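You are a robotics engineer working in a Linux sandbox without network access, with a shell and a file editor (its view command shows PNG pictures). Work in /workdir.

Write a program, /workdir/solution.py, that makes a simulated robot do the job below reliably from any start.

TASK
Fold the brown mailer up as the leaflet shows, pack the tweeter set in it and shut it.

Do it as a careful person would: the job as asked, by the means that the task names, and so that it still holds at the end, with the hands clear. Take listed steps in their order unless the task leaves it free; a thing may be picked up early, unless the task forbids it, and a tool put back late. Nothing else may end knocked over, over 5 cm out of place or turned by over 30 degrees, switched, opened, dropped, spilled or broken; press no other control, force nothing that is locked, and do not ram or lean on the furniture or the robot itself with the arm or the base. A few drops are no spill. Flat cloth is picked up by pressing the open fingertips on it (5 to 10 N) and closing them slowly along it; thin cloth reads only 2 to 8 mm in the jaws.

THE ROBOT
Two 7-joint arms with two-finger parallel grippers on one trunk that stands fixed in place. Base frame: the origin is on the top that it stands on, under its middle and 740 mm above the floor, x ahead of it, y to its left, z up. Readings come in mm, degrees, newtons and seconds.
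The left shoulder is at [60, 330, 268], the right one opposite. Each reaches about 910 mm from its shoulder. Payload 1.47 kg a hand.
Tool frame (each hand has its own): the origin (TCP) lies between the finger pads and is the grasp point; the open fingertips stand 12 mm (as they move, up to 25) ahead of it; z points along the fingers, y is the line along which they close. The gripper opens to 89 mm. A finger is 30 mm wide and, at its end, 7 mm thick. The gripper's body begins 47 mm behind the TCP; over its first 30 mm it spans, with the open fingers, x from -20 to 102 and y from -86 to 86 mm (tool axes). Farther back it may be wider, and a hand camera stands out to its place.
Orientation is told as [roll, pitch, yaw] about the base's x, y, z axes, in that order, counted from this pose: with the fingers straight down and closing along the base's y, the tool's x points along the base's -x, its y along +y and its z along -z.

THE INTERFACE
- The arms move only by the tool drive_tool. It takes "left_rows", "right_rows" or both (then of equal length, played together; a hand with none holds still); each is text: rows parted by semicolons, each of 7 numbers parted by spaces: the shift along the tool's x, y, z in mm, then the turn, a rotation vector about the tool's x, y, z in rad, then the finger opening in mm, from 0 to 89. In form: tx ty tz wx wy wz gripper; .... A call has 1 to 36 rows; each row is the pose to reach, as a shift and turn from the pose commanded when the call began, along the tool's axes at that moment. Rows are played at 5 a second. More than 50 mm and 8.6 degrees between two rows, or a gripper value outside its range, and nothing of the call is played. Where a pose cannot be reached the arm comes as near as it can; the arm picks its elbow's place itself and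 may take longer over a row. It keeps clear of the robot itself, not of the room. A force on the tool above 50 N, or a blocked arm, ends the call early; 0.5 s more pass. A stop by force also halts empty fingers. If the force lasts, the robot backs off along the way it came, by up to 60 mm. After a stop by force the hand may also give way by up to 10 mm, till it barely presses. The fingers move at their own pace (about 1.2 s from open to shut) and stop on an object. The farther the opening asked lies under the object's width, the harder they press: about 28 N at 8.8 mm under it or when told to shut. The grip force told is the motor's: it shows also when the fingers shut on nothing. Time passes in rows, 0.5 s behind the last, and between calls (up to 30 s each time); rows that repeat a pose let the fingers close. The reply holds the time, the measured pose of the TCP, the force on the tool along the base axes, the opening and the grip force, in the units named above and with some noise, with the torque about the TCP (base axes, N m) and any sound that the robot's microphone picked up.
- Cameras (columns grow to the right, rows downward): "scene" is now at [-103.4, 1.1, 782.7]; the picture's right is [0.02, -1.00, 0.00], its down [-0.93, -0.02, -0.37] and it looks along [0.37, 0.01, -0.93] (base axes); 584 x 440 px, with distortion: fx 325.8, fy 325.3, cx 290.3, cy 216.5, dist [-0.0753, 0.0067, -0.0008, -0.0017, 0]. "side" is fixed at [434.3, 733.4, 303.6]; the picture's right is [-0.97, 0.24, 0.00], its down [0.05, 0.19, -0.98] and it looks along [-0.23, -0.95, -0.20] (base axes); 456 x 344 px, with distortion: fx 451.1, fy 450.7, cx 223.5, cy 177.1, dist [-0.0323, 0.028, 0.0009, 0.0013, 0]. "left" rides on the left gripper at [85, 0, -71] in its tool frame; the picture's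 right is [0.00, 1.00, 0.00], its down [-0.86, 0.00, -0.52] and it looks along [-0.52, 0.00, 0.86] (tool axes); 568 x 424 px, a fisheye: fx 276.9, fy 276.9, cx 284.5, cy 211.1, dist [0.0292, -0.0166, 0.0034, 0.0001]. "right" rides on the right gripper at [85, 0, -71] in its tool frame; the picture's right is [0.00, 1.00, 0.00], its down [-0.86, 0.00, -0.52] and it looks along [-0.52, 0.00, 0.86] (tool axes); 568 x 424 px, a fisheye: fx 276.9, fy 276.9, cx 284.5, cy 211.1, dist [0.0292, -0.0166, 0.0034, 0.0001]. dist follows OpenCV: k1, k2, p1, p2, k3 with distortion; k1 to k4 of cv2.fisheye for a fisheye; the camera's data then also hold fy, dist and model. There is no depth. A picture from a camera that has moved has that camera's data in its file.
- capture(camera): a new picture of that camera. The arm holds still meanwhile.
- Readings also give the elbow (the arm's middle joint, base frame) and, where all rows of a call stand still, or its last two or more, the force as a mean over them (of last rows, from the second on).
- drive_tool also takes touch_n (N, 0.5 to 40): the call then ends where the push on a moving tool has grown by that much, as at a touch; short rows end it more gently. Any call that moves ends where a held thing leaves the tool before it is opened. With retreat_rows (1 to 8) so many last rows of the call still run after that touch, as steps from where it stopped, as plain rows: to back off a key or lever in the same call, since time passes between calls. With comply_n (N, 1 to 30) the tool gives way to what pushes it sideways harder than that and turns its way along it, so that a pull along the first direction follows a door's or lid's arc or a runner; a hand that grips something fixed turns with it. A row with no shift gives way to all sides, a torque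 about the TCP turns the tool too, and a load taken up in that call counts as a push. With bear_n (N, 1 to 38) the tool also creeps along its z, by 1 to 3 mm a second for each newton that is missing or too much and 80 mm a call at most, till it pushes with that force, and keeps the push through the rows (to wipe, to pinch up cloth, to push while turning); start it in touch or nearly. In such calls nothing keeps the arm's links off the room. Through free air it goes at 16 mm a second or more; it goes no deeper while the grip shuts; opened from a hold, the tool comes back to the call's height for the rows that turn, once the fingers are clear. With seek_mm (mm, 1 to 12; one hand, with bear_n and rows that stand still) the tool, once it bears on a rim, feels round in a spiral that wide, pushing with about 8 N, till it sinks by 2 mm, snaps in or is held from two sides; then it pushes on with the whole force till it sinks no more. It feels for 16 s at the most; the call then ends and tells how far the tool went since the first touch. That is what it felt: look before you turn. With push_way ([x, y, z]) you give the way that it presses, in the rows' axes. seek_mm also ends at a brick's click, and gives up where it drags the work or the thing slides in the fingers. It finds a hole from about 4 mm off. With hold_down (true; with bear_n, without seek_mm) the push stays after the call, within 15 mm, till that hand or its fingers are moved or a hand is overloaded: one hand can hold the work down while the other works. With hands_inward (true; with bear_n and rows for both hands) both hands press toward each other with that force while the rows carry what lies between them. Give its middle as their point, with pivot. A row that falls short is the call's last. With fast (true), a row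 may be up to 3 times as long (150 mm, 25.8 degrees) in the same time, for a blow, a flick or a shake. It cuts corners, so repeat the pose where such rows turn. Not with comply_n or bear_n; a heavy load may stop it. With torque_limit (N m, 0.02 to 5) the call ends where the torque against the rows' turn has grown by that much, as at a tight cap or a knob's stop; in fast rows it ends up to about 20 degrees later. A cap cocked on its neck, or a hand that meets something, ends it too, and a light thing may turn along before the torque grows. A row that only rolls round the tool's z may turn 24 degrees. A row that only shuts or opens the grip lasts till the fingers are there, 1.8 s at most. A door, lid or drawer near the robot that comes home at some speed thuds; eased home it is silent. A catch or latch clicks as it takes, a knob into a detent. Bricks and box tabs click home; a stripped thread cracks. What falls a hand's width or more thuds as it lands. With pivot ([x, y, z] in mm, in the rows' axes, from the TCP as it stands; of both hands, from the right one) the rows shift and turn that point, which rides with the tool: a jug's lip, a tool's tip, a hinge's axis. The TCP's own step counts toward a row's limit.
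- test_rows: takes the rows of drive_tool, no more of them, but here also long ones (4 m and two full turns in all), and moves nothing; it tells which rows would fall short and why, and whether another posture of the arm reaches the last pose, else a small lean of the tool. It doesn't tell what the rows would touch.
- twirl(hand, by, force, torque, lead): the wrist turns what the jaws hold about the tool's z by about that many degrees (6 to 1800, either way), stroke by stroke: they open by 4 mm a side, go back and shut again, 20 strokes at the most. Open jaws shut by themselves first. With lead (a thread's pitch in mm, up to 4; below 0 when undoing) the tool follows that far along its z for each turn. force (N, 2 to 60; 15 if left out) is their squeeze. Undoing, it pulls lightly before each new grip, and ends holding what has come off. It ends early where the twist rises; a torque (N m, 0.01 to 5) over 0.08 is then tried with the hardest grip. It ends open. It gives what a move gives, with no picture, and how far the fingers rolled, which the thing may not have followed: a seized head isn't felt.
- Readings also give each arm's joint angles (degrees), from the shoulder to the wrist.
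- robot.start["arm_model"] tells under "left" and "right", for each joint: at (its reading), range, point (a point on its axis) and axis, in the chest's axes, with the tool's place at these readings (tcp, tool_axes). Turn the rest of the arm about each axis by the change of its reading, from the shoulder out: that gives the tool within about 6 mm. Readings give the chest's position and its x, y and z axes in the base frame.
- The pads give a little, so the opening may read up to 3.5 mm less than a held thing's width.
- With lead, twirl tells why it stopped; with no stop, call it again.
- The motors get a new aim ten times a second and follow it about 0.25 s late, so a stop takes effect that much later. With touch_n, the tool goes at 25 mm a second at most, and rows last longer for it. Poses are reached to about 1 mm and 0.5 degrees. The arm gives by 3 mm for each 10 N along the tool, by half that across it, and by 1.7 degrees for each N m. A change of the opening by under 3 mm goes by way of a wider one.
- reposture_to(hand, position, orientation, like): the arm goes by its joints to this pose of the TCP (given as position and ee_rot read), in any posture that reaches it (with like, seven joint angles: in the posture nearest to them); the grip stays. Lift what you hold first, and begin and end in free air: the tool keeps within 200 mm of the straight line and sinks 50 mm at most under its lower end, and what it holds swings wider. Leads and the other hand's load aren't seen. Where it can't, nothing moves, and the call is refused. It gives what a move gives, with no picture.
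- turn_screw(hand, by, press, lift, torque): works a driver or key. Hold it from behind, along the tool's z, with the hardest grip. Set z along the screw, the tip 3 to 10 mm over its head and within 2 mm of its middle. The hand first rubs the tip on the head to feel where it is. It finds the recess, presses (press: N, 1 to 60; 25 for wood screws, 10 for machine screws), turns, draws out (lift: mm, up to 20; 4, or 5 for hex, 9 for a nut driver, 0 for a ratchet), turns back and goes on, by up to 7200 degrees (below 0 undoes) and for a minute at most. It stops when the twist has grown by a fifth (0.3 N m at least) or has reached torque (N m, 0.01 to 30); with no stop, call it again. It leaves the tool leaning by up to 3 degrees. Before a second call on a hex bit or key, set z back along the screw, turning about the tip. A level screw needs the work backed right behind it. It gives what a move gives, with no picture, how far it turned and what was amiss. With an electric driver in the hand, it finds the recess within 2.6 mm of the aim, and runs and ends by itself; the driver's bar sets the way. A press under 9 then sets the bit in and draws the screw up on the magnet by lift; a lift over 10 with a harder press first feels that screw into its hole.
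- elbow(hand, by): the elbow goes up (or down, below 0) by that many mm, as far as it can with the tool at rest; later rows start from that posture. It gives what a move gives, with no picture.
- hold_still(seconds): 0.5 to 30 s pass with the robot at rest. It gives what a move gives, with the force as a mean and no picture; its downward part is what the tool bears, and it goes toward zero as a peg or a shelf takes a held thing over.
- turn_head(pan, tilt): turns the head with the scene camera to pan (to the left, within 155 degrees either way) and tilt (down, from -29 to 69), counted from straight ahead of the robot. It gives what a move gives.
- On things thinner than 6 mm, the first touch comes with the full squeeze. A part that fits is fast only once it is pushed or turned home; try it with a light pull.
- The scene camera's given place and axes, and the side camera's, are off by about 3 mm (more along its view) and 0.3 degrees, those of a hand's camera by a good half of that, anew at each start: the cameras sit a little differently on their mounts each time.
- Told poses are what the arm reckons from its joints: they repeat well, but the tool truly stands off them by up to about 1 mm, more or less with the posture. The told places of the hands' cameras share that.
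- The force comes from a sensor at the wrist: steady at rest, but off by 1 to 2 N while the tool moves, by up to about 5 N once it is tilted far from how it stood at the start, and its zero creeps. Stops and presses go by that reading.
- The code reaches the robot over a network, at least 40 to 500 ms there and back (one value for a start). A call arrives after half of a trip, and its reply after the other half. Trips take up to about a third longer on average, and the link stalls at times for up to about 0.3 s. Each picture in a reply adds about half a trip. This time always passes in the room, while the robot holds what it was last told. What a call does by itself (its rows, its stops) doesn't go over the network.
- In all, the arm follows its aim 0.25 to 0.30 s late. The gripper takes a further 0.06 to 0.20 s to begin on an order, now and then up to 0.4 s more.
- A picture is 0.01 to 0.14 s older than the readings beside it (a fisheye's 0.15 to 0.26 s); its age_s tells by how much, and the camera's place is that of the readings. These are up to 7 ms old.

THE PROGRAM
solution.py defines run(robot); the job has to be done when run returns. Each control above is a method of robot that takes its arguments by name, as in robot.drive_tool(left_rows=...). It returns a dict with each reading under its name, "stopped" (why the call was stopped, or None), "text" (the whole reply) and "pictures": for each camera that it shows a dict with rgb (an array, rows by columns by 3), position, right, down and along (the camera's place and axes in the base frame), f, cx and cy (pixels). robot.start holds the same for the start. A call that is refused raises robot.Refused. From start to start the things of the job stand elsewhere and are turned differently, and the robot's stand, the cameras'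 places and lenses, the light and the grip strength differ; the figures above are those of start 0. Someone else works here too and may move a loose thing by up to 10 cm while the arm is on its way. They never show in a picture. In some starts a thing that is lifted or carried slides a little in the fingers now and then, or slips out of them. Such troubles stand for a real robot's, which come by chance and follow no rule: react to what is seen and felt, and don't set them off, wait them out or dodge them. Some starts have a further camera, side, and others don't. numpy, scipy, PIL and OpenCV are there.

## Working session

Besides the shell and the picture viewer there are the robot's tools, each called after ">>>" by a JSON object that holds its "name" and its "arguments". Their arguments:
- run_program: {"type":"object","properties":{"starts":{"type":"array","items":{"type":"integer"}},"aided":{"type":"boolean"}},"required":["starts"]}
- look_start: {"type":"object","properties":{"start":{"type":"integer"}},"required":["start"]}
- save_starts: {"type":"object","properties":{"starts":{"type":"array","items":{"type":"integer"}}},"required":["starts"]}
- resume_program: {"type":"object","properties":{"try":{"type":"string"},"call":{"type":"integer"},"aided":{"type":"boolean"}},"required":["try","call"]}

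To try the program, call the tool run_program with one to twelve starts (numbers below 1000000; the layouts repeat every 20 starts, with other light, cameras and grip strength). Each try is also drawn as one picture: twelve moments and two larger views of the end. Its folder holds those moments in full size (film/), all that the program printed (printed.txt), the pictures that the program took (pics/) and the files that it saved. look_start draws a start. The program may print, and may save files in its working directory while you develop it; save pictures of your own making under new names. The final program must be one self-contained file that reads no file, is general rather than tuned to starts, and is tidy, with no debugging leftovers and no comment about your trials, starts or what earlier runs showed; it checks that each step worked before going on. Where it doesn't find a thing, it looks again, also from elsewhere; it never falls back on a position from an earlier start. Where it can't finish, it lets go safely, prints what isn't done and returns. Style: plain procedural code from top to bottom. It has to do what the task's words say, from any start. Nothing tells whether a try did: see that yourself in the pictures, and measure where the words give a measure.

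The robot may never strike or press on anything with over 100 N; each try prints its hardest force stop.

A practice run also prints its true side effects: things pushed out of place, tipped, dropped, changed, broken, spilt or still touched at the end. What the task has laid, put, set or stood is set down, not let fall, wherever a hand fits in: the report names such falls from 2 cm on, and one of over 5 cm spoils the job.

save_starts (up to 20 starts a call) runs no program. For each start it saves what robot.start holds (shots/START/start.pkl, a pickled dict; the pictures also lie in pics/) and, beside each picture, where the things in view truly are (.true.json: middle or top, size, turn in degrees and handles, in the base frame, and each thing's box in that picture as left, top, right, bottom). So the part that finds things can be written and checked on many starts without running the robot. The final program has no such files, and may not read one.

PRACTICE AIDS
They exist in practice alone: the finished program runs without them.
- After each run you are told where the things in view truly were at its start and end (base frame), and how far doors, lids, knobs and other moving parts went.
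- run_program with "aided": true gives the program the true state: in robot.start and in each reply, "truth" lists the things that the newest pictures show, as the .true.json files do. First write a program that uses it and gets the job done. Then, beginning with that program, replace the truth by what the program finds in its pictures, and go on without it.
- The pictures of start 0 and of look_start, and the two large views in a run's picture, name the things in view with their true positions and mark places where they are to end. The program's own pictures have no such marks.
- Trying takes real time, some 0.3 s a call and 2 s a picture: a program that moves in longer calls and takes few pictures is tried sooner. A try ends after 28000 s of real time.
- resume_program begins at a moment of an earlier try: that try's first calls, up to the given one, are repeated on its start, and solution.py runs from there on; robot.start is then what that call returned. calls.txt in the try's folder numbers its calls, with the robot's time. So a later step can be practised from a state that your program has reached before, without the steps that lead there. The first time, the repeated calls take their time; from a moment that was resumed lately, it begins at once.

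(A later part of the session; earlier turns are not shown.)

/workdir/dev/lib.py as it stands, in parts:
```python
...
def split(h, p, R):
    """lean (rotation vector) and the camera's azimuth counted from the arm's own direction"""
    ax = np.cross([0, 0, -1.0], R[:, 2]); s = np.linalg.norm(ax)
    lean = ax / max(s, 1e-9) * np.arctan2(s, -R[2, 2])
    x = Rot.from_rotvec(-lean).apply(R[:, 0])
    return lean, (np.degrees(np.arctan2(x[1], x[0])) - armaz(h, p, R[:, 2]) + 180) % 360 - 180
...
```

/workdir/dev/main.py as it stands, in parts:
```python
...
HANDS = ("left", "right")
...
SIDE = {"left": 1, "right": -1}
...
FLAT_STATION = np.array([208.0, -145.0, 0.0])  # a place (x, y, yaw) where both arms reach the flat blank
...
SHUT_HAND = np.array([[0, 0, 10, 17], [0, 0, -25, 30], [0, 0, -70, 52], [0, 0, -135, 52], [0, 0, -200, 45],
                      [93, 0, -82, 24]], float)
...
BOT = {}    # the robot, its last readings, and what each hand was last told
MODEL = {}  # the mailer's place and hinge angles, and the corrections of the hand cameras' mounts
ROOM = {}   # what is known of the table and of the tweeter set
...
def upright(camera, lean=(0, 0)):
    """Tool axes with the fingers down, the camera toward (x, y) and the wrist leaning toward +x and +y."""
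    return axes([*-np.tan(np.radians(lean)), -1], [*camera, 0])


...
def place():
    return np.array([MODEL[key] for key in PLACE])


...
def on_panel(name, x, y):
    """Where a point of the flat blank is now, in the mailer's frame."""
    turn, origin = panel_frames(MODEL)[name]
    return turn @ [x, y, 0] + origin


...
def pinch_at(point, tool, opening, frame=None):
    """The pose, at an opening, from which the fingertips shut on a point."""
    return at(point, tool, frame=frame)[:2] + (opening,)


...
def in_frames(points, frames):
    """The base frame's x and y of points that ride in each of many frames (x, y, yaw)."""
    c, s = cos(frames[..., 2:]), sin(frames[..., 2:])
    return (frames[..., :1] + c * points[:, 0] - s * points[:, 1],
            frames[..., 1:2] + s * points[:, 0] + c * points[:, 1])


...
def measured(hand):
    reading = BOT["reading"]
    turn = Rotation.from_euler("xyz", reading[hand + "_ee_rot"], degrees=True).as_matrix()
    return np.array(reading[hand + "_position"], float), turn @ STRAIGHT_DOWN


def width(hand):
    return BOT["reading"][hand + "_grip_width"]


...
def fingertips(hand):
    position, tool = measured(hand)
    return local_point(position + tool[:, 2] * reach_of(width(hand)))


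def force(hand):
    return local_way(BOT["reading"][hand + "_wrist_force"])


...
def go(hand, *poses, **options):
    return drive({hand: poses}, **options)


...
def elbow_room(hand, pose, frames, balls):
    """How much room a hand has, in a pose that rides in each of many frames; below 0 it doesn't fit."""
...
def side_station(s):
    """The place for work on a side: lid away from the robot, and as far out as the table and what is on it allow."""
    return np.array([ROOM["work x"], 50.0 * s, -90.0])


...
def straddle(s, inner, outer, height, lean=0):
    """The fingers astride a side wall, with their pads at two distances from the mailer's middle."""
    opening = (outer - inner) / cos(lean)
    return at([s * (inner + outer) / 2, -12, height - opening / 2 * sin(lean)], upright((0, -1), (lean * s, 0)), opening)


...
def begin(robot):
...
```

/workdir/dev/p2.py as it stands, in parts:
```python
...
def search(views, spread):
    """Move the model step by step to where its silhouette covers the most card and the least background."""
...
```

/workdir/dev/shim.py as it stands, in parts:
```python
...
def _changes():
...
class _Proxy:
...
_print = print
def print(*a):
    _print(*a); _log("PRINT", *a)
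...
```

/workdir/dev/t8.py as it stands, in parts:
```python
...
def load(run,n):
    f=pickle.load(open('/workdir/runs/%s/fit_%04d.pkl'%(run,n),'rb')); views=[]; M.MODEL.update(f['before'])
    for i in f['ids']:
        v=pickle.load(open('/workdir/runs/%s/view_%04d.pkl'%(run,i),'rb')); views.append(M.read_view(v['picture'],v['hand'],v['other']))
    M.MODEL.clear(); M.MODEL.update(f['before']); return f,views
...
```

```bash
cd /workdir; ls runs/062_start10 | grep -v "view_\|fit_\|state_"; sed -n 480,486p runs/062_start10/calls.txt | cut -c1-400
cat > dev/x1.py <<'E'
def run(robot):
    r = _Proxy(robot); begin(r)
    MODEL.update(x=270.5, y=-49.5, yaw=-90.0)
    s = -1; hand = "left"
    BOT["aim"]["left"] = straddle(s, 72, 106, 10, 0)
    BOT["aim"]["right"] = (*measured("right"), 32); BOT["holder"] = "right"
    def show(tag):
        _print(tag, *["%s %s F%s T%s g%.1f/%.0f" % (h[0], fingertips(h), force(h), np.array(BOT["reading"][h + "_ft_torque"]), width(h), BOT["reading"][h + "_gripper_force"]) for h in HANDS], _changes())
    show("start")
    try:
        for spot in [(75,106,11.5),(78, 106, 13), (81,106,14.5), (84, 106, 16), (86,106,17.5), (88, 106, 19), (90,106,20.5), (92, 106, 22), (96, 106, 25)]:
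            go(hand, straddle(s, *spot), mm=3); show(spot)
    except Mishap:
        show("stop"); _print(BOT["reading"]["text"][:900])
E
dev/mk dev/x1.py
```

```text
calls.txt
film
film.png
log.txt
pics
printed.txt
solution.py
trace.txt
480 1040.9 s drive_tool
481 1044.3 s drive_tool
482 1049.4 s drive_tool
483 1051.2 s drive_tool
484 1052.5 s drive_tool
485 1054.6 s drive_tool
486 1056.5 s drive_tool
```

>>> {"name": "resume_program", "arguments": {"try": "062_start10", "call": 482, "aided": true}}

```text
start 10: the program ran to its end; ended at 1061 s after 9 calls; force stops 0; side effects: pk mailer is still touched; pk mailer left inner is still touched; pk mailer front is still touched; picture: runs/063_start10/film.png
truly, at the start (base frame, mm): brown mailer middle [244.0, -150.0, 2.0], turned 95.0 degrees; tweeter set middle [102.0, 132.0, 19.0], turned 167.0 degrees; brown mailer inside top [240.0, -151.0, 3.0], turned 95.0 degrees; brown mailer left inner wall middle [261.0, -334.0, 2.0], turned to 0.0 degrees (shut 90.0, open 0.0); brown mailer left front ear middle [337.0, -262.0, 2.0], turned to -0.0 degrees (shut 90.0, open 0.0); brown mailer right front ear middle [315.0, -24.0, 2.0], turned to -0.0 degrees (shut 90.0, open 0.0); brown mailer left wall top middle [258.0, -305.0, 2.0], turned to 0.0 degrees (shut 90.0, open 0.0); brown mailer left outer wall middle [256.0, -275.0, 2.0], turned to -0.0 degrees (shut 90.0, open 0.0); brown mailer front wall middle [327.0, -143.0, 2.0], turned to -0.0 degrees (shut 90.0, open 0.0); brown mailer right outer wall middle [233.0, -26.0, 2.0], turned to -0.0 degrees (shut 90.0, open 0.0); brown mailer right wall top middle [230.0, 4.0, 2.0], turned to 0.0 degrees (shut 90.0, open 0.0); brown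 mailer right inner wall middle [227.0, 33.0, 2.0], turned to 0.0 degrees (shut 90.0, open 0.0); brown mailer left back ear middle [174.0, -277.0, 2.0], turned to 0.0 degrees (shut 90.0, open 0.0); brown mailer right back ear middle [152.0, -39.0, 2.0], turned to 0.0 degrees (shut 90.0, open 0.0)
truly, at the end (base frame, mm): brown mailer middle [270.0, -50.0, 2.0], turned -90.0 degrees; tweeter set middle [239.0, 345.0, 19.0], turned 180.0 degrees; brown mailer inside top [274.0, -50.0, 3.0], turned -90.0 degrees; brown mailer left wall top middle [269.0, 45.0, 56.0], turned to 69.4 degrees (shut 90.0, open 0.0); brown mailer left inner wall middle [269.0, 42.0, 31.0], turned to 109.3 degrees (shut 90.0, open 0.0); brown mailer left outer wall middle [269.0, 49.0, 29.0], turned to 89.9 degrees (shut 90.0, open 0.0); brown mailer left front ear middle [238.0, 45.0, 27.0], turned to 89.5 degrees (shut 90.0, open 0.0); brown mailer right inner wall middle [270.0, -141.0, 30.0], turned to 98.8 degrees (shut 90.0, open 0.0); brown mailer right outer wall middle [270.0, -148.0, 28.0], turned to 89.5 degrees (shut 90.0, open 0.0); brown mailer right front ear middle [239.0, -145.0, 27.0], turned to 89.5 degrees (shut 90.0, open 0.0); brown mailer right wall top middle [270.0, -145.0, 55.0], turned to 80.3 degrees (shut 90.0, open 0.0); brown mailer left back ear middle [302.0, 46.0, 28.0], turned to 89.5 degrees (shut 90.0, open 0.0); brown mailer right back ear middle [303.0, -145.0, 28.0], turned to 89.5 degrees (shut 90.0, open 0.0); brown mailer front wall middle [213.0, -50.0, 28.0], turned to 90.4 degrees (shut 90.0, open 0.0); brown mailer back wall middle [327.0, -49.0, 28.0], turned to 87.7 degrees (shut 90.0, open 0.0); brown mailer left lid wing middle [329.0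, 57.0, 111.0], turned to 0.3 degrees (shut 90.0, open 0.0)
truly, parts that move: brown mailer left inner wall turns from 90 (shut) to 0 (open) degrees: 0 at the start, -0.4 to 109.3 on the way, 109.3 at the end; brown mailer left front ear turns from 90 (shut) to 0 (open) degrees: -0 at the start, -52.2 to 149.2 on the way, 89.5 at the end; brown mailer right front ear turns from 90 (shut) to 0 (open) degrees: -0 at the start, -52.2 to 146.7 on the way, 89.5 at the end; brown mailer left wall top turns from 90 (shut) to 0 (open) degrees: 0 at the start, -0.5 to 98.1 on the way, 69.4 at the end; brown mailer left outer wall turns from 90 (shut) to 0 (open) degrees: -0 at the start, -0 to 90.5 on the way, 89.9 at the end; brown mailer front wall turns from 90 (shut) to 0 (open) degrees: -0 at the start, -0 to 152.8 on the way, 90.4 at the end; brown mailer right outer wall turns from 90 (shut) to 0 (open) degrees: -0 at the start, -0.3 to 90.5 on the way, 89.5 at the end; brown mailer right wall top turns from 90 (shut) to 0 (open) degrees: 0 at the start, 0 to 97.9 on the way, 80.3 at the end
start l [-87.4 -13.7   9.3] F[0.8 0.1 1.9] T[-0.1  0.   0. ] g34.4/1 r [ 57.7 -11.4   4.8] F[ 1.2  0.7 27.7] T[-0.3  0.1  0. ] g33.3/4  M=270,-53,-90 TW=239,345,19,180 tilt0 FW=90 BW=88 rfe=90 rbe=90 ro=90 rt=80 ri=99 lfe=89 lbe=89 lo=89 lt=98 li=61
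(75, 106, 11.5) l [-87.  -13.9  11.4] F[ 4.4  0.5 -0.7] T[-0.2  0.   0. ] g31.7/2 r [ 57.7 -11.4   4.8] F[ 0.9  0.1 28.3] T[-0.3  0.2 -0. ] g33.3/4 
(78, 106, 13) l [-87.2 -13.5  13.3] F[ 6.9 -0.6 -1.2] T[-0.3  0.1  0. ] g29.6/4 r [ 57.6 -11.4   4.8] F[ 0.7  0.2 27.6] T[-0.3  0.1 -0. ] g33.3/4 
(81, 106, 14.5) l [-87.5 -13.2  15.1] F[ 9.1 -0.3 -1.7] T[-0.3  0.   0.1] g26.4/5 r [ 57.  -11.2   5.1] F[-0.5  0.1 27.6] T[-0.3  0.1 -0. ] g33.3/3 
(84, 106, 16) l [-88.6 -13.4  16.5] F[11.5  0.2 -2. ] T[-0.3  0.1  0. ] g23.7/6 r [ 55.8 -11.2   4.9] F[-2.7 -0.6 26.9] T[-0.2  0.1 -0.1] g33.3/4 
(86, 106, 17.5) l [-90.1 -13.2  18.1] F[ 8.6  0.9 -0.6] T[-0.3  0.1  0. ] g21.1/5 r [ 55.1 -11.3   5. ] F[-3.3 -0.7 27.6] T[-0.3  0.2 -0. ] g33.3/4 
(88, 106, 19) l [-91.3 -13.1  18.8] F[ 9.8 -0.1 -2.2] T[-0.3  0.   0. ] g20.0/5 r [ 55.1 -11.3   5. ] F[-4.2 -0.4 26. ] T[-0.2  0.1 -0.1] g33.3/4 
(90, 106, 20.5) l [-92.1 -13.4  20.3] F[ 9.   1.1 -3.1] T[-0.3  0.   0.1] g17.6/5 r [ 54.9 -11.3   5. ] F[-3.9 -0.1 26.8] T[-0.2  0.2 -0. ] g33.3/3 
(92, 106, 22) l [-93.6 -13.4  21.6] F[ 9.9  0.3 -3.3] T[-0.2  0.   0.1] g15.7/5 r [ 54.6 -11.4   5. ] F[-4.8  0.  25.8] T[-0.2  0.1 -0.1] g33.3/3 
(96, 106, 25) l [-95.7 -13.6  23.8] F[ 8.9  0.6 -5.1] T[-0.3  0.   0. ] g11.5/5 r [ 54.5 -11.3   5.1] F[-4.3 -0.9 27.2] T[-0.2  0.2 -0. ] g33.3/3
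```

```bash
cd /workdir; cat > dev/x1.py <<'E'
def run(robot):
    r = _Proxy(robot); begin(r)
    MODEL.update(pickle.loads(%r))
    s = -1; hand = "left"
    BOT["aim"]["left"] = straddle(s, 72, 106, 10, 0)
    BOT["aim"]["right"] = (*measured("right"), 32); BOT["holder"] = "right"
    def show(tag):
        _print(tag, *["%%s %%s F%%s T%%s g%%.1f/%%.0f %%s" %% (h[0], fingertips(h), force(h), np.array(BOT["reading"][h + "_ft_torque"]), width(h), BOT["reading"][h + "_gripper_force"], BOT["reading"][h + "_joint angles"]) for h in HANDS], _changes())
    show("start")
    try:
        spots = [(78, 106, 13), (84, 106, 16), (88, 106, 19), (92, 106, 22), (96, 106, 25)]
        go(hand, *[straddle(s, *spot) for spot in spots + spots[-1:]], mm=3); show("ok")
    except Mishap:
        show("stop"); _print(BOT["reading"]["stopped"])
E
python3 - <<'E'
import pickle,glob
f=sorted(glob.glob('/workdir/runs/062_start10/fit_*.pkl'))
print(f)
m=pickle.load(open('/workdir/runs/062_start10/fit_0461.pkl','rb'))['after']
m={k:float(v) for k,v in m.items()}
s=open('/workdir/dev/x1.py').read()%pickle.dumps(m)
open('/workdir/dev/x1.py','w').write(s)
E
dev/mk dev/x1.py
```

```text
['/workdir/runs/062_start10/fit_0138.pkl', '/workdir/runs/062_start10/fit_0165.pkl', '/workdir/runs/062_start10/fit_0175.pkl', '/workdir/runs/062_start10/fit_0206.pkl', '/workdir/runs/062_start10/fit_0215.pkl', '/workdir/runs/062_start10/fit_0234.pkl', '/workdir/runs/062_start10/fit_0255.pkl', '/workdir/runs/062_start10/fit_0273.pkl', '/workdir/runs/062_start10/fit_0284.pkl', '/workdir/runs/062_start10/fit_0300.pkl', '/workdir/runs/062_start10/fit_0312.pkl', '/workdir/runs/062_start10/fit_0343.pkl', '/workdir/runs/062_start10/fit_0359.pkl', '/workdir/runs/062_start10/fit_0371.pkl', '/workdir/runs/062_start10/fit_0382.pkl',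 '/workdir/runs/062_start10/fit_0418.pkl', '/workdir/runs/062_start10/fit_0449.pkl', '/workdir/runs/062_start10/fit_0460.pkl', '/workdir/runs/062_start10/fit_0495.pkl', '/workdir/runs/062_start10/fit_0503.pkl', '/workdir/runs/062_start10/fit_0520.pkl', '/workdir/runs/062_start10/fit_0540.pkl']Traceback (most recent call last):
  File "<stdin>", line 4, in <module>
FileNotFoundError: [Errno 2] No such file or directory: '/workdir/runs/062_start10/fit_0461.pkl'
  File "solution.py", line 1630
    MODEL.update(pickle.loads(%r))
                              ^
SyntaxError: invalid syntax
```

```bash
cd /workdir; python3 - <<'E'
import pickle,glob
m=pickle.load(open('/workdir/runs/062_start10/fit_0460.pkl','rb'))['after']
m={k:float(v) for k,v in m.items()}
s=open('/workdir/dev/x1.py').read()%pickle.dumps(m)
open('/workdir/dev/x1.py','w').write(s)
E
dev/mk dev/x1.py
```

```text
(no output)
```

>>> {"name": "resume_program", "arguments": {"try": "062_start10", "call": 482, "aided": false}}

```text
start 10: the program ran to its end; ended at 1051 s after 1 calls; force stops 1, the hardest at 50 N; side effects: pk mailer is still touched; pk mailer left side is still touched; pk mailer left inner is still touched; picture: runs/064_start10/film.png
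truly, at the start (base frame, mm): brown mailer middle [244.0, -150.0, 2.0], turned 95.0 degrees; tweeter set middle [102.0, 132.0, 19.0], turned 167.0 degrees; brown mailer inside top [240.0, -151.0, 3.0], turned 95.0 degrees; brown mailer left inner wall middle [261.0, -334.0, 2.0], turned to 0.0 degrees (shut 90.0, open 0.0); brown mailer left front ear middle [337.0, -262.0, 2.0], turned to -0.0 degrees (shut 90.0, open 0.0); brown mailer right front ear middle [315.0, -24.0, 2.0], turned to -0.0 degrees (shut 90.0, open 0.0); brown mailer left wall top middle [258.0, -305.0, 2.0], turned to 0.0 degrees (shut 90.0, open 0.0); brown mailer left outer wall middle [256.0, -275.0, 2.0], turned to -0.0 degrees (shut 90.0, open 0.0); brown mailer front wall middle [327.0, -143.0, 2.0], turned to -0.0 degrees (shut 90.0, open 0.0); brown mailer right outer wall middle [233.0, -26.0, 2.0], turned to -0.0 degrees (shut 90.0, open 0.0); brown mailer right wall top middle [230.0, 4.0, 2.0], turned to 0.0 degrees (shut 90.0, open 0.0); brown mailer right inner wall middle [227.0, 33.0, 2.0], turned to 0.0 degrees (shut 90.0, open 0.0); brown mailer left back ear middle [174.0, -277.0, 2.0], turned to 0.0 degrees (shut 90.0, open 0.0); brown mailer right back ear middle [152.0, -39.0, 2.0], turned to 0.0 degrees (shut 90.0, open 0.0)
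truly, at the end (base frame, mm): brown mailer middle [270.0, -50.0, 2.0], turned -90.0 degrees; tweeter set middle [239.0, 345.0, 19.0], turned 180.0 degrees; brown mailer inside top [274.0, -50.0, 3.0], turned -90.0 degrees; brown mailer left inner wall middle [269.0, 33.0, 30.0], turned to 70.0 degrees (shut 90.0, open 0.0); brown mailer left wall top middle [269.0, 45.0, 54.0], turned to 91.8 degrees (shut 90.0, open 0.0); brown mailer left outer wall middle [269.0, 48.0, 28.0], turned to 88.8 degrees (shut 90.0, open 0.0); brown mailer left front ear middle [238.0, 44.0, 27.0], turned to 89.5 degrees (shut 90.0, open 0.0); brown mailer right inner wall middle [270.0, -142.0, 30.0], turned to 98.8 degrees (shut 90.0, open 0.0); brown mailer right outer wall middle [270.0, -149.0, 28.0], turned to 89.5 degrees (shut 90.0, open 0.0); brown mailer right wall top middle [270.0, -146.0, 55.0], turned to 80.3 degrees (shut 90.0, open 0.0); brown mailer left back ear middle [302.0, 45.0, 28.0], turned to 89.4 degrees (shut 90.0, open 0.0); brown mailer right back ear middle [303.0, -145.0, 28.0], turned to 89.5 degrees (shut 90.0, open 0.0); brown mailer front wall middle [213.0, -51.0, 28.0], turned to 90.4 degrees (shut 90.0, open 0.0); brown mailer back wall middle [327.0, -50.0, 28.0], turned to 87.7 degrees (shut 90.0, open 0.0); brown mailer left lid wing middle [329.0, 56.0, 111.0], turned to 0.3 degrees (shut 90.0, open 0.0); brown mailer right lid wing middle [330.0, -156.0, 111.0], turned to -0.7 degrees (shut 90.0, open 0.0)
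truly, parts that move: brown mailer left inner wall turns from 90 (shut) to 0 (open) degrees: 0 at the start, 0 to 70 on the way, 70 at the end; brown mailer left front ear turns from 90 (shut) to 0 (open) degrees: -0 at the start, -0 to 89.5 on the way, 89.5 at the end; brown mailer right front ear turns from 90 (shut) to 0 (open) degrees: -0 at the start, -0 to -0 on the way, -0 at the end; brown mailer left wall top turns from 90 (shut) to 0 (open) degrees: 0 at the start, 0 to 98.1 on the way, 91.8 at the end; brown mailer left outer wall turns from 90 (shut) to 0 (open) degrees: -0 at the start, -0 to 88.9 on the way, 88.8 at the end; brown mailer front wall turns from 90 (shut) to 0 (open) degrees: -0 at the start, -0 to 90.4 on the way, 90.4 at the end; brown mailer right outer wall turns from 90 (shut) to 0 (open) degrees: -0 at the start, -0 to 89.5 on the way, 89.5 at the end; brown mailer right wall top turns from 90 (shut) to 0 (open) degrees: 0 at the start, 0 to 80.3 on the way, 80.3 at the end
start l [-88.7 -11.6   9.3] F[0.8 0.1 1.9] T[-0.1  0.   0. ] g34.4/1 [22.4, 2.4, 33.1, 153.1, -3.3, 25.1, -121.0] r [ 56.3 -10.1   4.8] F[ 1.2  0.7 27.7] T[-0.3  0.1  0. ] g33.3/4 [-1.0, -11.9, 56.1, 166.5, 53.8, 18.9, 94.2] 
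stop l [-89.8 -11.3  17.5] F[-2.4 -1.4  4.7] T[-0.1  0.   0.1] g21.6/8 [22.4, -0.2, 33.5, 153.9, 0.8, 25.7, -124.4] r [ 54.8 -10.    5.9] F[ 1.8 -0.4  4.3] T[-0.1  0.1  0. ] g32.0/1 [-1.1, -12.0, 56.0, 166.3, 53.4, 19.3, 94.5] 
stopped in row 6 (right hand): the force on the tool passed its limit at 50 N (the readings are from after the stop); the commanded pose is now the measured one
```

```bash
cd /workdir; sed -i 's/^    show("start")/    bear("right", 12); show("start")/' dev/x1.py; sed -i 's/mm=3); show("ok")/mm=3); show("ok")\n        for spot in ((95, 99, 26), (95, 99, 20), (95, 99, 16)):\n            go(hand, straddle(s, *spot), straddle(s, *spot), mm=3); show(clicked())\n            if clicked(): break/' dev/x1.py; dev/mk dev/x1.py
```

```text
(no output)
```

>>> {"name": "resume_program", "arguments": {"try": "062_start10", "call": 482, "aided": true}}

```text
start 10: the program ran to its end; ended at 1059 s after 5 calls; force stops 0; side effects: pk mailer is still touched; pk mailer left side is still touched; pk mailer left inner is still touched; pk mailer front is still touched; picture: runs/065_start10/film.png
truly, at the start (base frame, mm): brown mailer middle [244.0, -150.0, 2.0], turned 95.0 degrees; tweeter set middle [102.0, 132.0, 19.0], turned 167.0 degrees; brown mailer inside top [240.0, -151.0, 3.0], turned 95.0 degrees; brown mailer left inner wall middle [261.0, -334.0, 2.0], turned to 0.0 degrees (shut 90.0, open 0.0); brown mailer left front ear middle [337.0, -262.0, 2.0], turned to -0.0 degrees (shut 90.0, open 0.0); brown mailer right front ear middle [315.0, -24.0, 2.0], turned to -0.0 degrees (shut 90.0, open 0.0); brown mailer left wall top middle [258.0, -305.0, 2.0], turned to 0.0 degrees (shut 90.0, open 0.0);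 brown mailer left outer wall middle [256.0, -275.0, 2.0], turned to -0.0 degrees (shut 90.0, open 0.0); brown mailer front wall middle [327.0, -143.0, 2.0], turned to -0.0 degrees (shut 90.0, open 0.0); brown mailer right outer wall middle [233.0, -26.0, 2.0], turned to -0.0 degrees (shut 90.0, open 0.0); brown mailer right wall top middle [230.0, 4.0, 2.0], turned to 0.0 degrees (shut 90.0, open 0.0); brown mailer right inner wall middle [227.0, 33.0, 2.0], turned to 0.0 degrees (shut 90.0, open 0.0); brown mailer left back ear middle [174.0, -277.0, 2.0], turned to 0.0 degrees (shut 90.0, open 0.0); brown mailer right back ear middle [152.0, -39.0, 2.0], turned to 0.0 degrees (shut 90.0, open 0.0)
truly, at the end (base frame, mm): brown mailer middle [269.0, -48.0, 2.0], turned -90.0 degrees; tweeter set middle [239.0, 345.0, 19.0], turned 180.0 degrees; brown mailer inside top [273.0, -48.0, 3.0], turned -90.0 degrees; brown mailer left wall top middle [269.0, 46.0, 55.0], turned to 79.4 degrees (shut 90.0, open 0.0); brown mailer left inner wall middle [269.0, 43.0, 30.0], turned to 100.9 degrees (shut 90.0, open 0.0); brown mailer left outer wall middle [269.0, 50.0, 28.0], turned to 90.5 degrees (shut 90.0, open 0.0); brown mailer left front ear middle [237.0, 47.0, 27.0], turned to 90.0 degrees (shut 90.0, open 0.0); brown mailer right inner wall middle [269.0, -140.0, 30.0], turned to 98.8 degrees (shut 90.0, open 0.0); brown mailer right outer wall middle [269.0, -147.0, 28.0], turned to 89.5 degrees (shut 90.0, open 0.0); brown mailer right wall top middle [269.0, -143.0, 55.0], turned to 80.3 degrees (shut 90.0, open 0.0); brown mailer left back ear middle [301.0, 47.0, 28.0], turned to 90.0 degrees (shut 90.0, open 0.0); brown mailer right back ear middle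 [302.0, -143.0, 28.0], turned to 89.5 degrees (shut 90.0, open 0.0); brown mailer front wall middle [212.0, -48.0, 28.0], turned to 90.4 degrees (shut 90.0, open 0.0); brown mailer back wall middle [326.0, -48.0, 28.0], turned to 87.7 degrees (shut 90.0, open 0.0); brown mailer left lid wing middle [328.0, 58.0, 111.0], turned to 0.3 degrees (shut 90.0, open 0.0); brown mailer right lid wing middle [329.0, -154.0, 111.0], turned to -0.7 degrees (shut 90.0, open 0.0)
truly, parts that move: brown mailer left inner wall turns from 90 (shut) to 0 (open) degrees: 0 at the start, 0 to 109.2 on the way, 100.9 at the end; brown mailer left front ear turns from 90 (shut) to 0 (open) degrees: -0 at the start, -0 to 90 on the way, 90 at the end; brown mailer right front ear turns from 90 (shut) to 0 (open) degrees: -0 at the start, -0 to -0 on the way, -0 at the end; brown mailer left wall top turns from 90 (shut) to 0 (open) degrees: 0 at the start, 0 to 98.1 on the way, 79.4 at the end; brown mailer left outer wall turns from 90 (shut) to 0 (open) degrees: -0 at the start, -0 to 90.5 on the way, 90.5 at the end; brown mailer front wall turns from 90 (shut) to 0 (open) degrees: -0 at the start, -0 to 90.4 on the way, 90.4 at the end; brown mailer right outer wall turns from 90 (shut) to 0 (open) degrees: -0 at the start, -0 to 89.5 on the way, 89.5 at the end; brown mailer right wall top turns from 90 (shut) to 0 (open) degrees: 0 at the start, 0 to 80.3 on the way, 80.3 at the end
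start l [-88.6 -11.7   9.2] F[ 0.9 -0.3  1.3] T[-0.1 -0.   0. ] g34.4/1 [22.4, 2.4, 33.1, 153.1, -3.4, 25.1, -121.0] r [ 56.7 -10.9   5.3] F[-2.4  4.4 11. ] T[-0.1 -0.   0. ] g32.3/1 [-0.3, -12.3, 55.5, 166.8, 55.2, 19.0, 92.9] 
ok l [-98.2 -11.5  24.4] F[ 8.2 -0.  -3.6] T[-0.1 -0.  -0. ] g10.4/14 [22.6, -3.0, 33.2, 154.8, 3.0, 27.6, -126.8] r [ 54.3 -12.2   6.3] F[-5.7  0.2 12.3] T[0. 0. 0.] g32.0/1 [0.1, -12.4, 55.5, 166.6, 55.5, 19.3, 92.8] 
False l [-98.5 -11.9  24.7] F[-2.8 -0.9  1. ] T[-0.1  0.1 -0. ] g9.6/18 [22.5, -2.8, 33.3, 154.3, 2.3, 28.4, -125.9] r [ 56.1 -12.7   5.5] F[-2.8  0.2 11.9] T[-0.1 -0.   0. ] g32.0/1 [-0.1, -12.5, 55.5, 166.8, 55.3, 19.4, 93.0] 
False l [-98.1 -11.7  24.6] F[-9.4 -3.9 18.2] T[ 0.1  0.1 -0.1] g9.6/19 [22.5, -2.6, 33.4, 154.1, 2.0, 28.5, -125.6] r [ 56.4 -12.6   5.5] F[-2.2  0.3 12.1] T[-0.1 -0.   0. ] g32.0/1 [-0.1, -12.5, 55.5, 166.8, 55.3, 19.4, 93.0] 
True l [-97.5 -10.8  21.7] F[-10.2  -2.9  20.4] T[ 0.2  0.1 -0.1] g9.6/16 [22.3, -1.7, 33.3, 154.1, 1.4, 27.8, -125.4] r [ 56.9 -12.4   5.4] F[-1.5  0.7 12.4] T[-0.1  0.  -0. ] g32.0/1 [-0.1, -12.5, 55.6, 166.8, 55.2, 19.4, 93.1]
```

```bash
cd /workdir; grep "STEP\|PRINT\|ASSIST\|work x" runs/062_start16/log.txt | cut -c1-260; n=$(grep "STEP 6" runs/062_start16/log.txt | cut -d' ' -f1 | tr -d '#'); dev/tr 062_start16 $n $((n+16)) 330
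```

```text
#11 18 == STEP 1 moving the tweeter set aside
#28 49 == STEP 2 bringing the blank within reach
#208 413 work x 270 ahead 500 far edge 600
#208 413 == STEP 3 folding the front wall up
#288 576 == STEP 4 raising the tuck flap
#329 642 == STEP 5 raising the back wall
#355 700 == STEP 6 setting the back wall upright
#358 708 PRINT setting the back wall upright: the left hand fell 163 mm short; trying again
#366 723 PRINT setting the back wall upright: the left hand fell 164 mm short; trying again
#375 739 PRINT setting the back wall upright: the left hand fell 164 mm short; trying again
#380 747 PRINT Not done: setting the back wall upright, and what follows it.
#355 capture<look |
#355 == STEP 6 setting the back wall upright
#356 702.8 travel<come_in R[114.7 -219.4 268.3] F[0.1 0.1 0.1] g88 |
#357 705.4 fly<travel L[22. 234.8 252.1] F[0.1 0. -0.1] g42 |
#358 708.0 fly<travel L[-43.6 -53.2 235.3] F[0.3 -0.1 -0.1] g42 !left hand out of reach, approached as far as the arm can: row 9 (row 9: the arm would meet the other arm; short by 20.0 mm and 0.0 degrees) |
#359 710.3 fly<travel L[5.4 163.7 263.4] F[0.3 0. 0.1] g89 |
#360 713.4 fly<travel L[69.4 451.6 267.5] F[0.2 0. -0.5] g89 |
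#361 715.4 fly<travel R[83. -128.9 267.4] F[0. -0.3 0. ] g88 |
#362 capture<look |
#363 capture<look |
#364 718.0 travel<come_in R[114.8 -218.4 267.2] F[-0.3 -0.3 -0.1] g88 |
#365 720.7 fly<travel L[21. 235.1 252.5] F[0.7 -0.1 -0.2] g42 |
#366 723.1 fly<travel L[-44.4 -53.3 236.1] F[0.2 -0.1 -0.1] g42 !left hand out of reach, approached as far as the arm can: row 9 (row 9: the arm would meet the other arm; short by 22.0 mm and 0.0 degrees) |
#367 725.4 fly<travel L[5.4 163.9 263.5] F[0.2 0.3 -0.3] g89 |
#368 728.5 fly<travel L[69.5 450.3 269. ] F[0. -0.3 -0.4] g89 |
#369 730.5 fly<travel R[83.2 -128.6 268.1] F[0.1 -0.5 0. ] g88 |
#370 capture<look |
#371 capture<look |
```

```bash
cd /workdir; cat dev/p[0-9].py > dev/main.py; cat > dev/t13.py <<'E'
import sys,pickle; sys.path.insert(0,'/workdir/dev')
import main as M
from main import *
st=pickle.load(open('/workdir/runs/062_start16/state_06.pkl','rb'))
MODEL.update(st['MODEL']); ROOM.update(st['ROOM']); BOT.update(aim=st['aim'])
print(place(), ROOM['packer'], ROOM['tweeter'])
for station in (side_station(1), side_station(-1), FLAT_STATION+[0,-5,-15]):
  print(station)
  for power in (1,0.7,0.5):
    frames = place() + (station - place()) * np.linspace(0, 1, 14)[:, None] ** [power, power, 1]
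    for hand in HANDS:
        best=[]
        for x, lean, camera in itertools.product((0, 25, -25, 45, -45), (0, 10, -10, 22, -22), (1, -1)):
            tool = upright((camera, 0), (lean, 0))
            pose = pinch_at(on_panel("front", x, -85), tool, 0, (0, 0, 0))
            r=elbow_room(hand, pose, frames, SHUT_HAND)
            across = max(0, (-SIDE[hand] * in_frames(pose[0][None], frames)[1]).max() - 150)
            best.append((round(min(45,r.min())-across/2-abs(lean)/5,1),x,lean,camera,int(r.argmin()),round(across)))
        print(power,hand,sorted(best)[::-1][:3])
E
python3 dev/t13.py | sed 's/np.float64//g'
```

```text
[ 219.53951243 -159.52176793   -1.20198586] right [ 239.96570968 -345.96449133    0.        ]
[270.  50. -90.]
1 left [((14.4), -45, 0, 1, 8, 61), ((14.2), -25, 0, 1, 9, 62), ((14.0), 0, 0, 1, 10, 62)]
1 right [((11.1), 45, 0, -1, 0, 0), ((9.6), 45, 22, 1, 13, 0), ((8.8), 0, 10, -1, 0, 0)]
0.7 left [((14.4), -45, 0, 1, 7, 61), ((14.2), -25, 0, 1, 8, 62), ((14.0), 0, 0, 1, 10, 62)]
0.7 right [((11.1), 45, 0, -1, 0, 0), ((9.6), 45, 22, 1, 13, 0), ((8.8), 0, 10, -1, 0, 0)]
0.5 left [((14.4), -45, 0, 1, 0, 61), ((14.2), -25, 0, 1, 0, 62), ((14.0), 0, 0, 1, 10, 62)]
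0.5 right [((11.1), 45, 0, -1, 0, 0), ((9.6), 45, 22, 1, 13, 0), ((8.8), 0, 10, -1, 0, 0)]
[270. -50. -90.]
1 left [((14.4), -45, 0, 1, 0, 61), ((14.2), -25, 0, 1, 0, 62), ((14.0), 0, 0, 1, 0, 62)]
1 right [((18.0), 45, 10, 1, 13, 0), ((15.1), 25, 10, 1, 13, 0), ((13.8), 45, 0, 1, 13, 0)]
0.7 left [((14.4), -45, 0, 1, 0, 61), ((14.2), -25, 0, 1, 0, 62), ((14.0), 0, 0, 1, 0, 62)]
0.7 right [((18.0), 45, 10, 1, 13, 0), ((16.8), 0, 22, 1, 12, 0), ((15.1), 25, 10, 1, 13, 0)]
0.5 left [((14.4), -45, 0, 1, 0, 61), ((14.2), -25, 0, 1, 0, 62), ((14.0), 0, 0, 1, 0, 62)]
0.5 right [((18.0), 45, 10, 1, 13, 0), ((17.0), 0, 22, 1, 13, 0), ((15.1), 25, 10, 1, 13, 0)]
[ 208. -150.  -15.]
1 left [((14.4), -45, 0, 1, 2, 61), ((14.2), -25, 0, 1, 12, 62), ((14.0), 0, 0, 1, 13, 62)]
1 right [(40.6, 45, 22, 1, 13, 0), (40.6, 25, 22, 1, 13, 0), ((34.9), 0, 22, 1, 13, 0)]
0.7 left [((14.4), -45, 0, 1, 2, 61), ((14.2), -25, 0, 1, 12, 62), ((14.0), 0, 0, 1, 13, 62)]
0.7 right [(40.6, 45, 22, 1, 13, 0), (40.6, 25, 22, 1, 13, 0), ((34.9), 0, 22, 1, 13, 0)]
0.5 left [((14.4), -45, 0, 1, 2, 61), ((14.2), -25, 0, 1, 12, 62), ((14.0), 0, 0, 1, 13, 62)]
0.5 right [(40.6, 45, 22, 1, 13, 0), (40.6, 25, 22, 1, 13, 0), ((34.9), 0, 22, 1, 13, 0)]
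```

```bash
cd /workdir; cat dev/t6.py; cat dev/t12.py; grep "drag\|blank" runs/062_start15/log.txt | cut -c1-170 | head -30
```

```text
import sys,pickle,json,time; sys.path.insert(0,'dev')
import main as m, numpy as np
np.set_printoptions(suppress=True,precision=0,linewidth=200)
EDGE={19:280,**{k:330 for k in (1,2,3,10,12,13)},15:600,16:600}
E=[]; dp=m.drag_paths
def w(p,f): E.append(f[-1]); return dp(p,f)
m.drag_paths=w
for s in range(20):
  for k in map(float,sys.argv[1:]):
    st=pickle.load(open('shots/%d/start.pkl'%s,'rb'))
    class R: start=st
    m.begin(R)
    TT={t['name']:t for t in json.load(open('shots/%d/pics/000_scene.true.json'%s))['things']}; T=TT['brown mailer']
    m.ROOM['tweeter']=np.array([240,345*np.sign(TT['tweeter set']['centre'][1]-T['centre'][1]) if 'tweeter set' in TT else 345,0])
    m.MODEL.update(x=T['centre'][0],y=T['centre'][1],yaw=T['yaw']); m.ROOM['taken']=np.zeros_like(m.ROOM['free']); m.ROOM['far edge']=EDGE.get(s,375)
    if s in(15,16):
        g=m.table_grid(10); m.ROOM['taken']=((g[...,0]>355)&(g[...,1]>-65))|(np.hypot(g[...,0]-435,g[...,1]+270)<55)
    o='%d %s'%(s,m.place()); t0=time.time()
    for i in range(12):
        if m.stands_at(m.FLAT_STATION): break
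        try: c=m.plan_drag()
        except m.Unfinished: o+=' FAIL'; break
        e=m.place()+(E[-1]-m.place())*k
        if len(c)==1: p=list(c.values())[0]; d=(p[-1]-p[0])*0.55*k; e=m.place()+[d.real,d.imag,0]; o+=' ONE'+str(p[[0,-1]])
        0; o+=' %s'%e; m.MODEL.update(zip(m.PLACE,e))
    print(' '.join(o.split()),'%.1fs'%(time.time()-t0))
import sys; sys.path.insert(0,'/workdir/dev')
import pickle,numpy as np,cv2,glob, main as m
ims=[]
for r in sys.argv[1:]:
    class R: start=pickle.load(open('shots/0/start.pkl','rb'))
    m.begin(R)
    fs=sorted(glob.glob('runs/%s/view_*.pkl'%r)); D=[pickle.load(open(f,'rb')) for f in fs[:9]]
    V=[m.read_view(d['picture'],d['hand'],d['other']) for d in D]
    m.find_blank(V[:4]); m.note_table(V[:4])
    low=[v for v in V[4:] if abs(v['position'][1])>300 and v['position'][2]>300][:2]; m.note_table(low); m.size_up_table()
    R=m.ROOM; print(r,R['ahead'],R['far edge'])
    im=np.zeros(R['free'].shape+(3,),np.uint8); im[R['seen']]=90; im[R['free']]=(60,120,170); im[R['table']]=(90,160,60); im[R['taken']]=(0,0,255)
    im=cv2.resize(im,None,fx=3,fy=3,interpolation=0); ims.append(im)
cv2.imwrite('v.png',np.vstack([np.hstack(ims[:4]),np.hstack(ims[4:8])]))
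#11 20 blank q [0.72] 0.3s model [ 34.  170.1 -91. ] err [-1.   0.1  0. ]
#28 57 blank q [0.75] 0.2s model [ 33.6 168.4 -91. ] err [-1.4 -1.6  0. ]
#28 57 == STEP 2 bringing the blank within reach
#28 57 drag l[160.+200.j 328. +29.j] to [ -6.4 218.4 -91. ] 0.6s
#39 82 blank q [0.95] 0.3s model [140.7  24.3 -87.6] err [-2.3 -2.7  0.4]
#39 82 drag l[320.+80.j 143.-26.j] r[160. -20.j 315.-119.j] to [ 181.1 -127.3  -21.9] 0.1s
#58 119 blank q [0.96] 0.3s model [147.9   5.6 -81. ] err [-2.1 -2.4  0. ]
#58 119 drag l[300.+100.j 173. -61.j] r[140. -20.j 347.-173.j] to [ 208.  -145.   -20.2] 0.1s
#77 156 blank q [0.96] 0.2s model [154.5 -19.3 -73.5] err [-2.5 -2.3 -0.5]
#77 156 drag l[320.+60.j 192.-24.j] r[140. -80.j 366.-180.j] to [ 208.  -145.   -18.4] 0.1s
#95 192 blank q [0.94] 0.2s model [166.9 -65.3 -57.2] err [-2.1 -3.3 -0.2]
#95 192 drag l[340.-20.j 183. +2.j] r[160.-160.j 367.-142.j] to [ 208. -145.    0.] 0.0s
#112 231 blank q [0.95] 0.2s model [ 252.8 -112.3    3.7] err [-2.2 -3.3 -0.3]
#112 231 drag l[220.+20.j 153.-34.j] r[380.-140.j 293.-212.j] to [ 208. -145.    0.] 0.0s
#130 271 blank q [0.92] 0.3s model [ 181.  -167.1   -0.1] err [-2.  -4.1 -0.1]
#130 271 drag l[140.-40.j 189. +0.j] r[300.-200.j 349.-160.j] to [ 208. -145.    0.] 0.0s
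#148 312 blank q [0.95] 0.2s model [ 225.9 -129.1   -0.4] err [-2.1 -3.1  0.6]
#148 312 drag l[180.-20.j 146.-50.j] r[340.-180.j 308.-207.j] to [ 208. -145.    0.] 0.0s
#165 351 blank q [0.9] 0.2s model [ 196.  -157.3    1.2] err [-2.  -4.3  0.2]
#165 351 drag l[140.-60.j 166.-36.j] r[300.-220.j 320.-202.j] to [ 208. -145.    0.] 0.0s
#182 390 blank q [0.92] 0.3s model [ 215.2 -136.9   -0.7] err [-1.8 -3.9  0.3]
#184 390 blank q [0.91] 0.2s model [ 215.3 -136.9   -0.7] err [-1.7 -3.9  0.3]
```

```bash
cd /workdir; cat > dev/t14.py <<'E'
import re,sys,glob,numpy as np
for f in sys.argv[1:]:
    L=open(f+'/log.txt').read().split('\n'); last=None; o=[]; d=None
    for l in L:
        if ' blank q' in l:
            p=np.array(re.search(r'model \[(.*?)\]',l).group(1).split(),float)
            if d is not None:
                s=np.array([x[0] for x in d]); t=np.array([x[1]-x[0] for x in d])
                r=complex(*p[:2])+(s-complex(*last[:2]))*np.exp(1j*np.radians(p[2]-last[2]))-s
                o.append('%.2f(%.0f,%.0f°)'%(np.vdot(t,r).real/np.vdot(t,t).real,np.abs(t).mean(),p[2]-last[2])); d=None
            last=p
        if ' drag ' in l:
            d=[[complex(x.replace(' ','').replace('.j','j').replace('.+','+').replace('.-','-')) for x in re.findall(r'-?\d+\.\s*[+-]\d+\.j',g)] for g in re.findall(r'[lr]\[(.*?)\]',l)]
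    print(f[5:],*o)
E
python3 dev/t14.py runs/05[5-9]_start* runs/06[0-2]_start*
```

```text
055_start3
056_start3
057_start3
058_start3
059_start7
060_start10 nan(nan,-30°) nan(nan,-30°) nan(nan,-26°) nan(nan,-6°) nan(nan,-4°)
060_start16 nan(nan,-0°) nan(nan,0°) nan(nan,0°) nan(nan,0°) nan(nan,0°) nan(nan,0°) nan(nan,0°) nan(nan,0°) nan(nan,0°) nan(nan,-0°) nan(nan,0°) nan(nan,-0°)
060_start19 nan(nan,-14°) nan(nan,-45°) nan(nan,-42°) nan(nan,2°) nan(nan,-2°)
060_start3 nan(nan,-20°) nan(nan,-4°) nan(nan,-9°) nan(nan,-48°) nan(nan,-21°) nan(nan,-3°) nan(nan,-2°)
060_start5 nan(nan,-13°) nan(nan,-22°) nan(nan,-29°) nan(nan,-6°) nan(nan,-0°) nan(nan,-0°) nan(nan,-1°)
060_start7 nan(nan,-21°) nan(nan,-17°) nan(nan,-18°) nan(nan,-12°) nan(nan,-11°)
061_start0 nan(nan,-27°) nan(nan,-35°) nan(nan,-12°) nan(nan,-23°) nan(nan,-9°) nan(nan,-12°)
061_start10 nan(nan,-34°) nan(nan,-44°) nan(nan,-8°) nan(nan,-10°) nan(nan,1°)
061_start15 nan(nan,19°)
061_start16
061_start19 nan(nan,-3°) nan(nan,-29°) nan(nan,-35°) nan(nan,-36°) nan(nan,3°) nan(nan,-2°) nan(nan,1°)
061_start8 nan(nan,-21°) nan(nan,-28°) nan(nan,-10°) nan(nan,-1°)
062_start10 0.50(138,-46°) 0.39(132,-37°) 0.64(120,-8°) 0.89(41,-7°)
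062_start15 0.71(240,3°) 0.04(195,7°) 0.07(231,8°) 0.16(200,16°) 0.64(183,61°) 0.90(99,-4°) 0.93(63,-0°) 0.94(44,2°) 0.89(31,-2°)
062_start16 0.06(91,-0°) 0.83(73,-3°) 0.29(202,18°) 0.08(271,14°) 0.59(253,60°) 0.90(115,0°) 0.91(72,-0°) 0.95(47,0°) 0.88(34,0°)
062_start19 0.18(142,-23°) 0.82(169,-46°) 0.55(84,-26°) 0.85(32,-6°)/workdir/dev/t14.py:10: RuntimeWarning: invalid value encountered in scalar divide
  o.append('%.2f(%.0f,%.0f°)'%(np.vdot(t,r).real/np.vdot(t,t).real,np.abs(t).mean(),p[2]-last[2])); d=None
/workdir/dev/t14.py:10: RuntimeWarning: Mean of empty slice.
  o.append('%.2f(%.0f,%.0f°)'%(np.vdot(t,r).real/np.vdot(t,t).real,np.abs(t).mean(),p[2]-last[2])); d=None
numpy/_core/_methods.py:144: RuntimeWarning: invalid value encountered in scalar divide
  ret = ret.dtype.type(ret / rcount)
```

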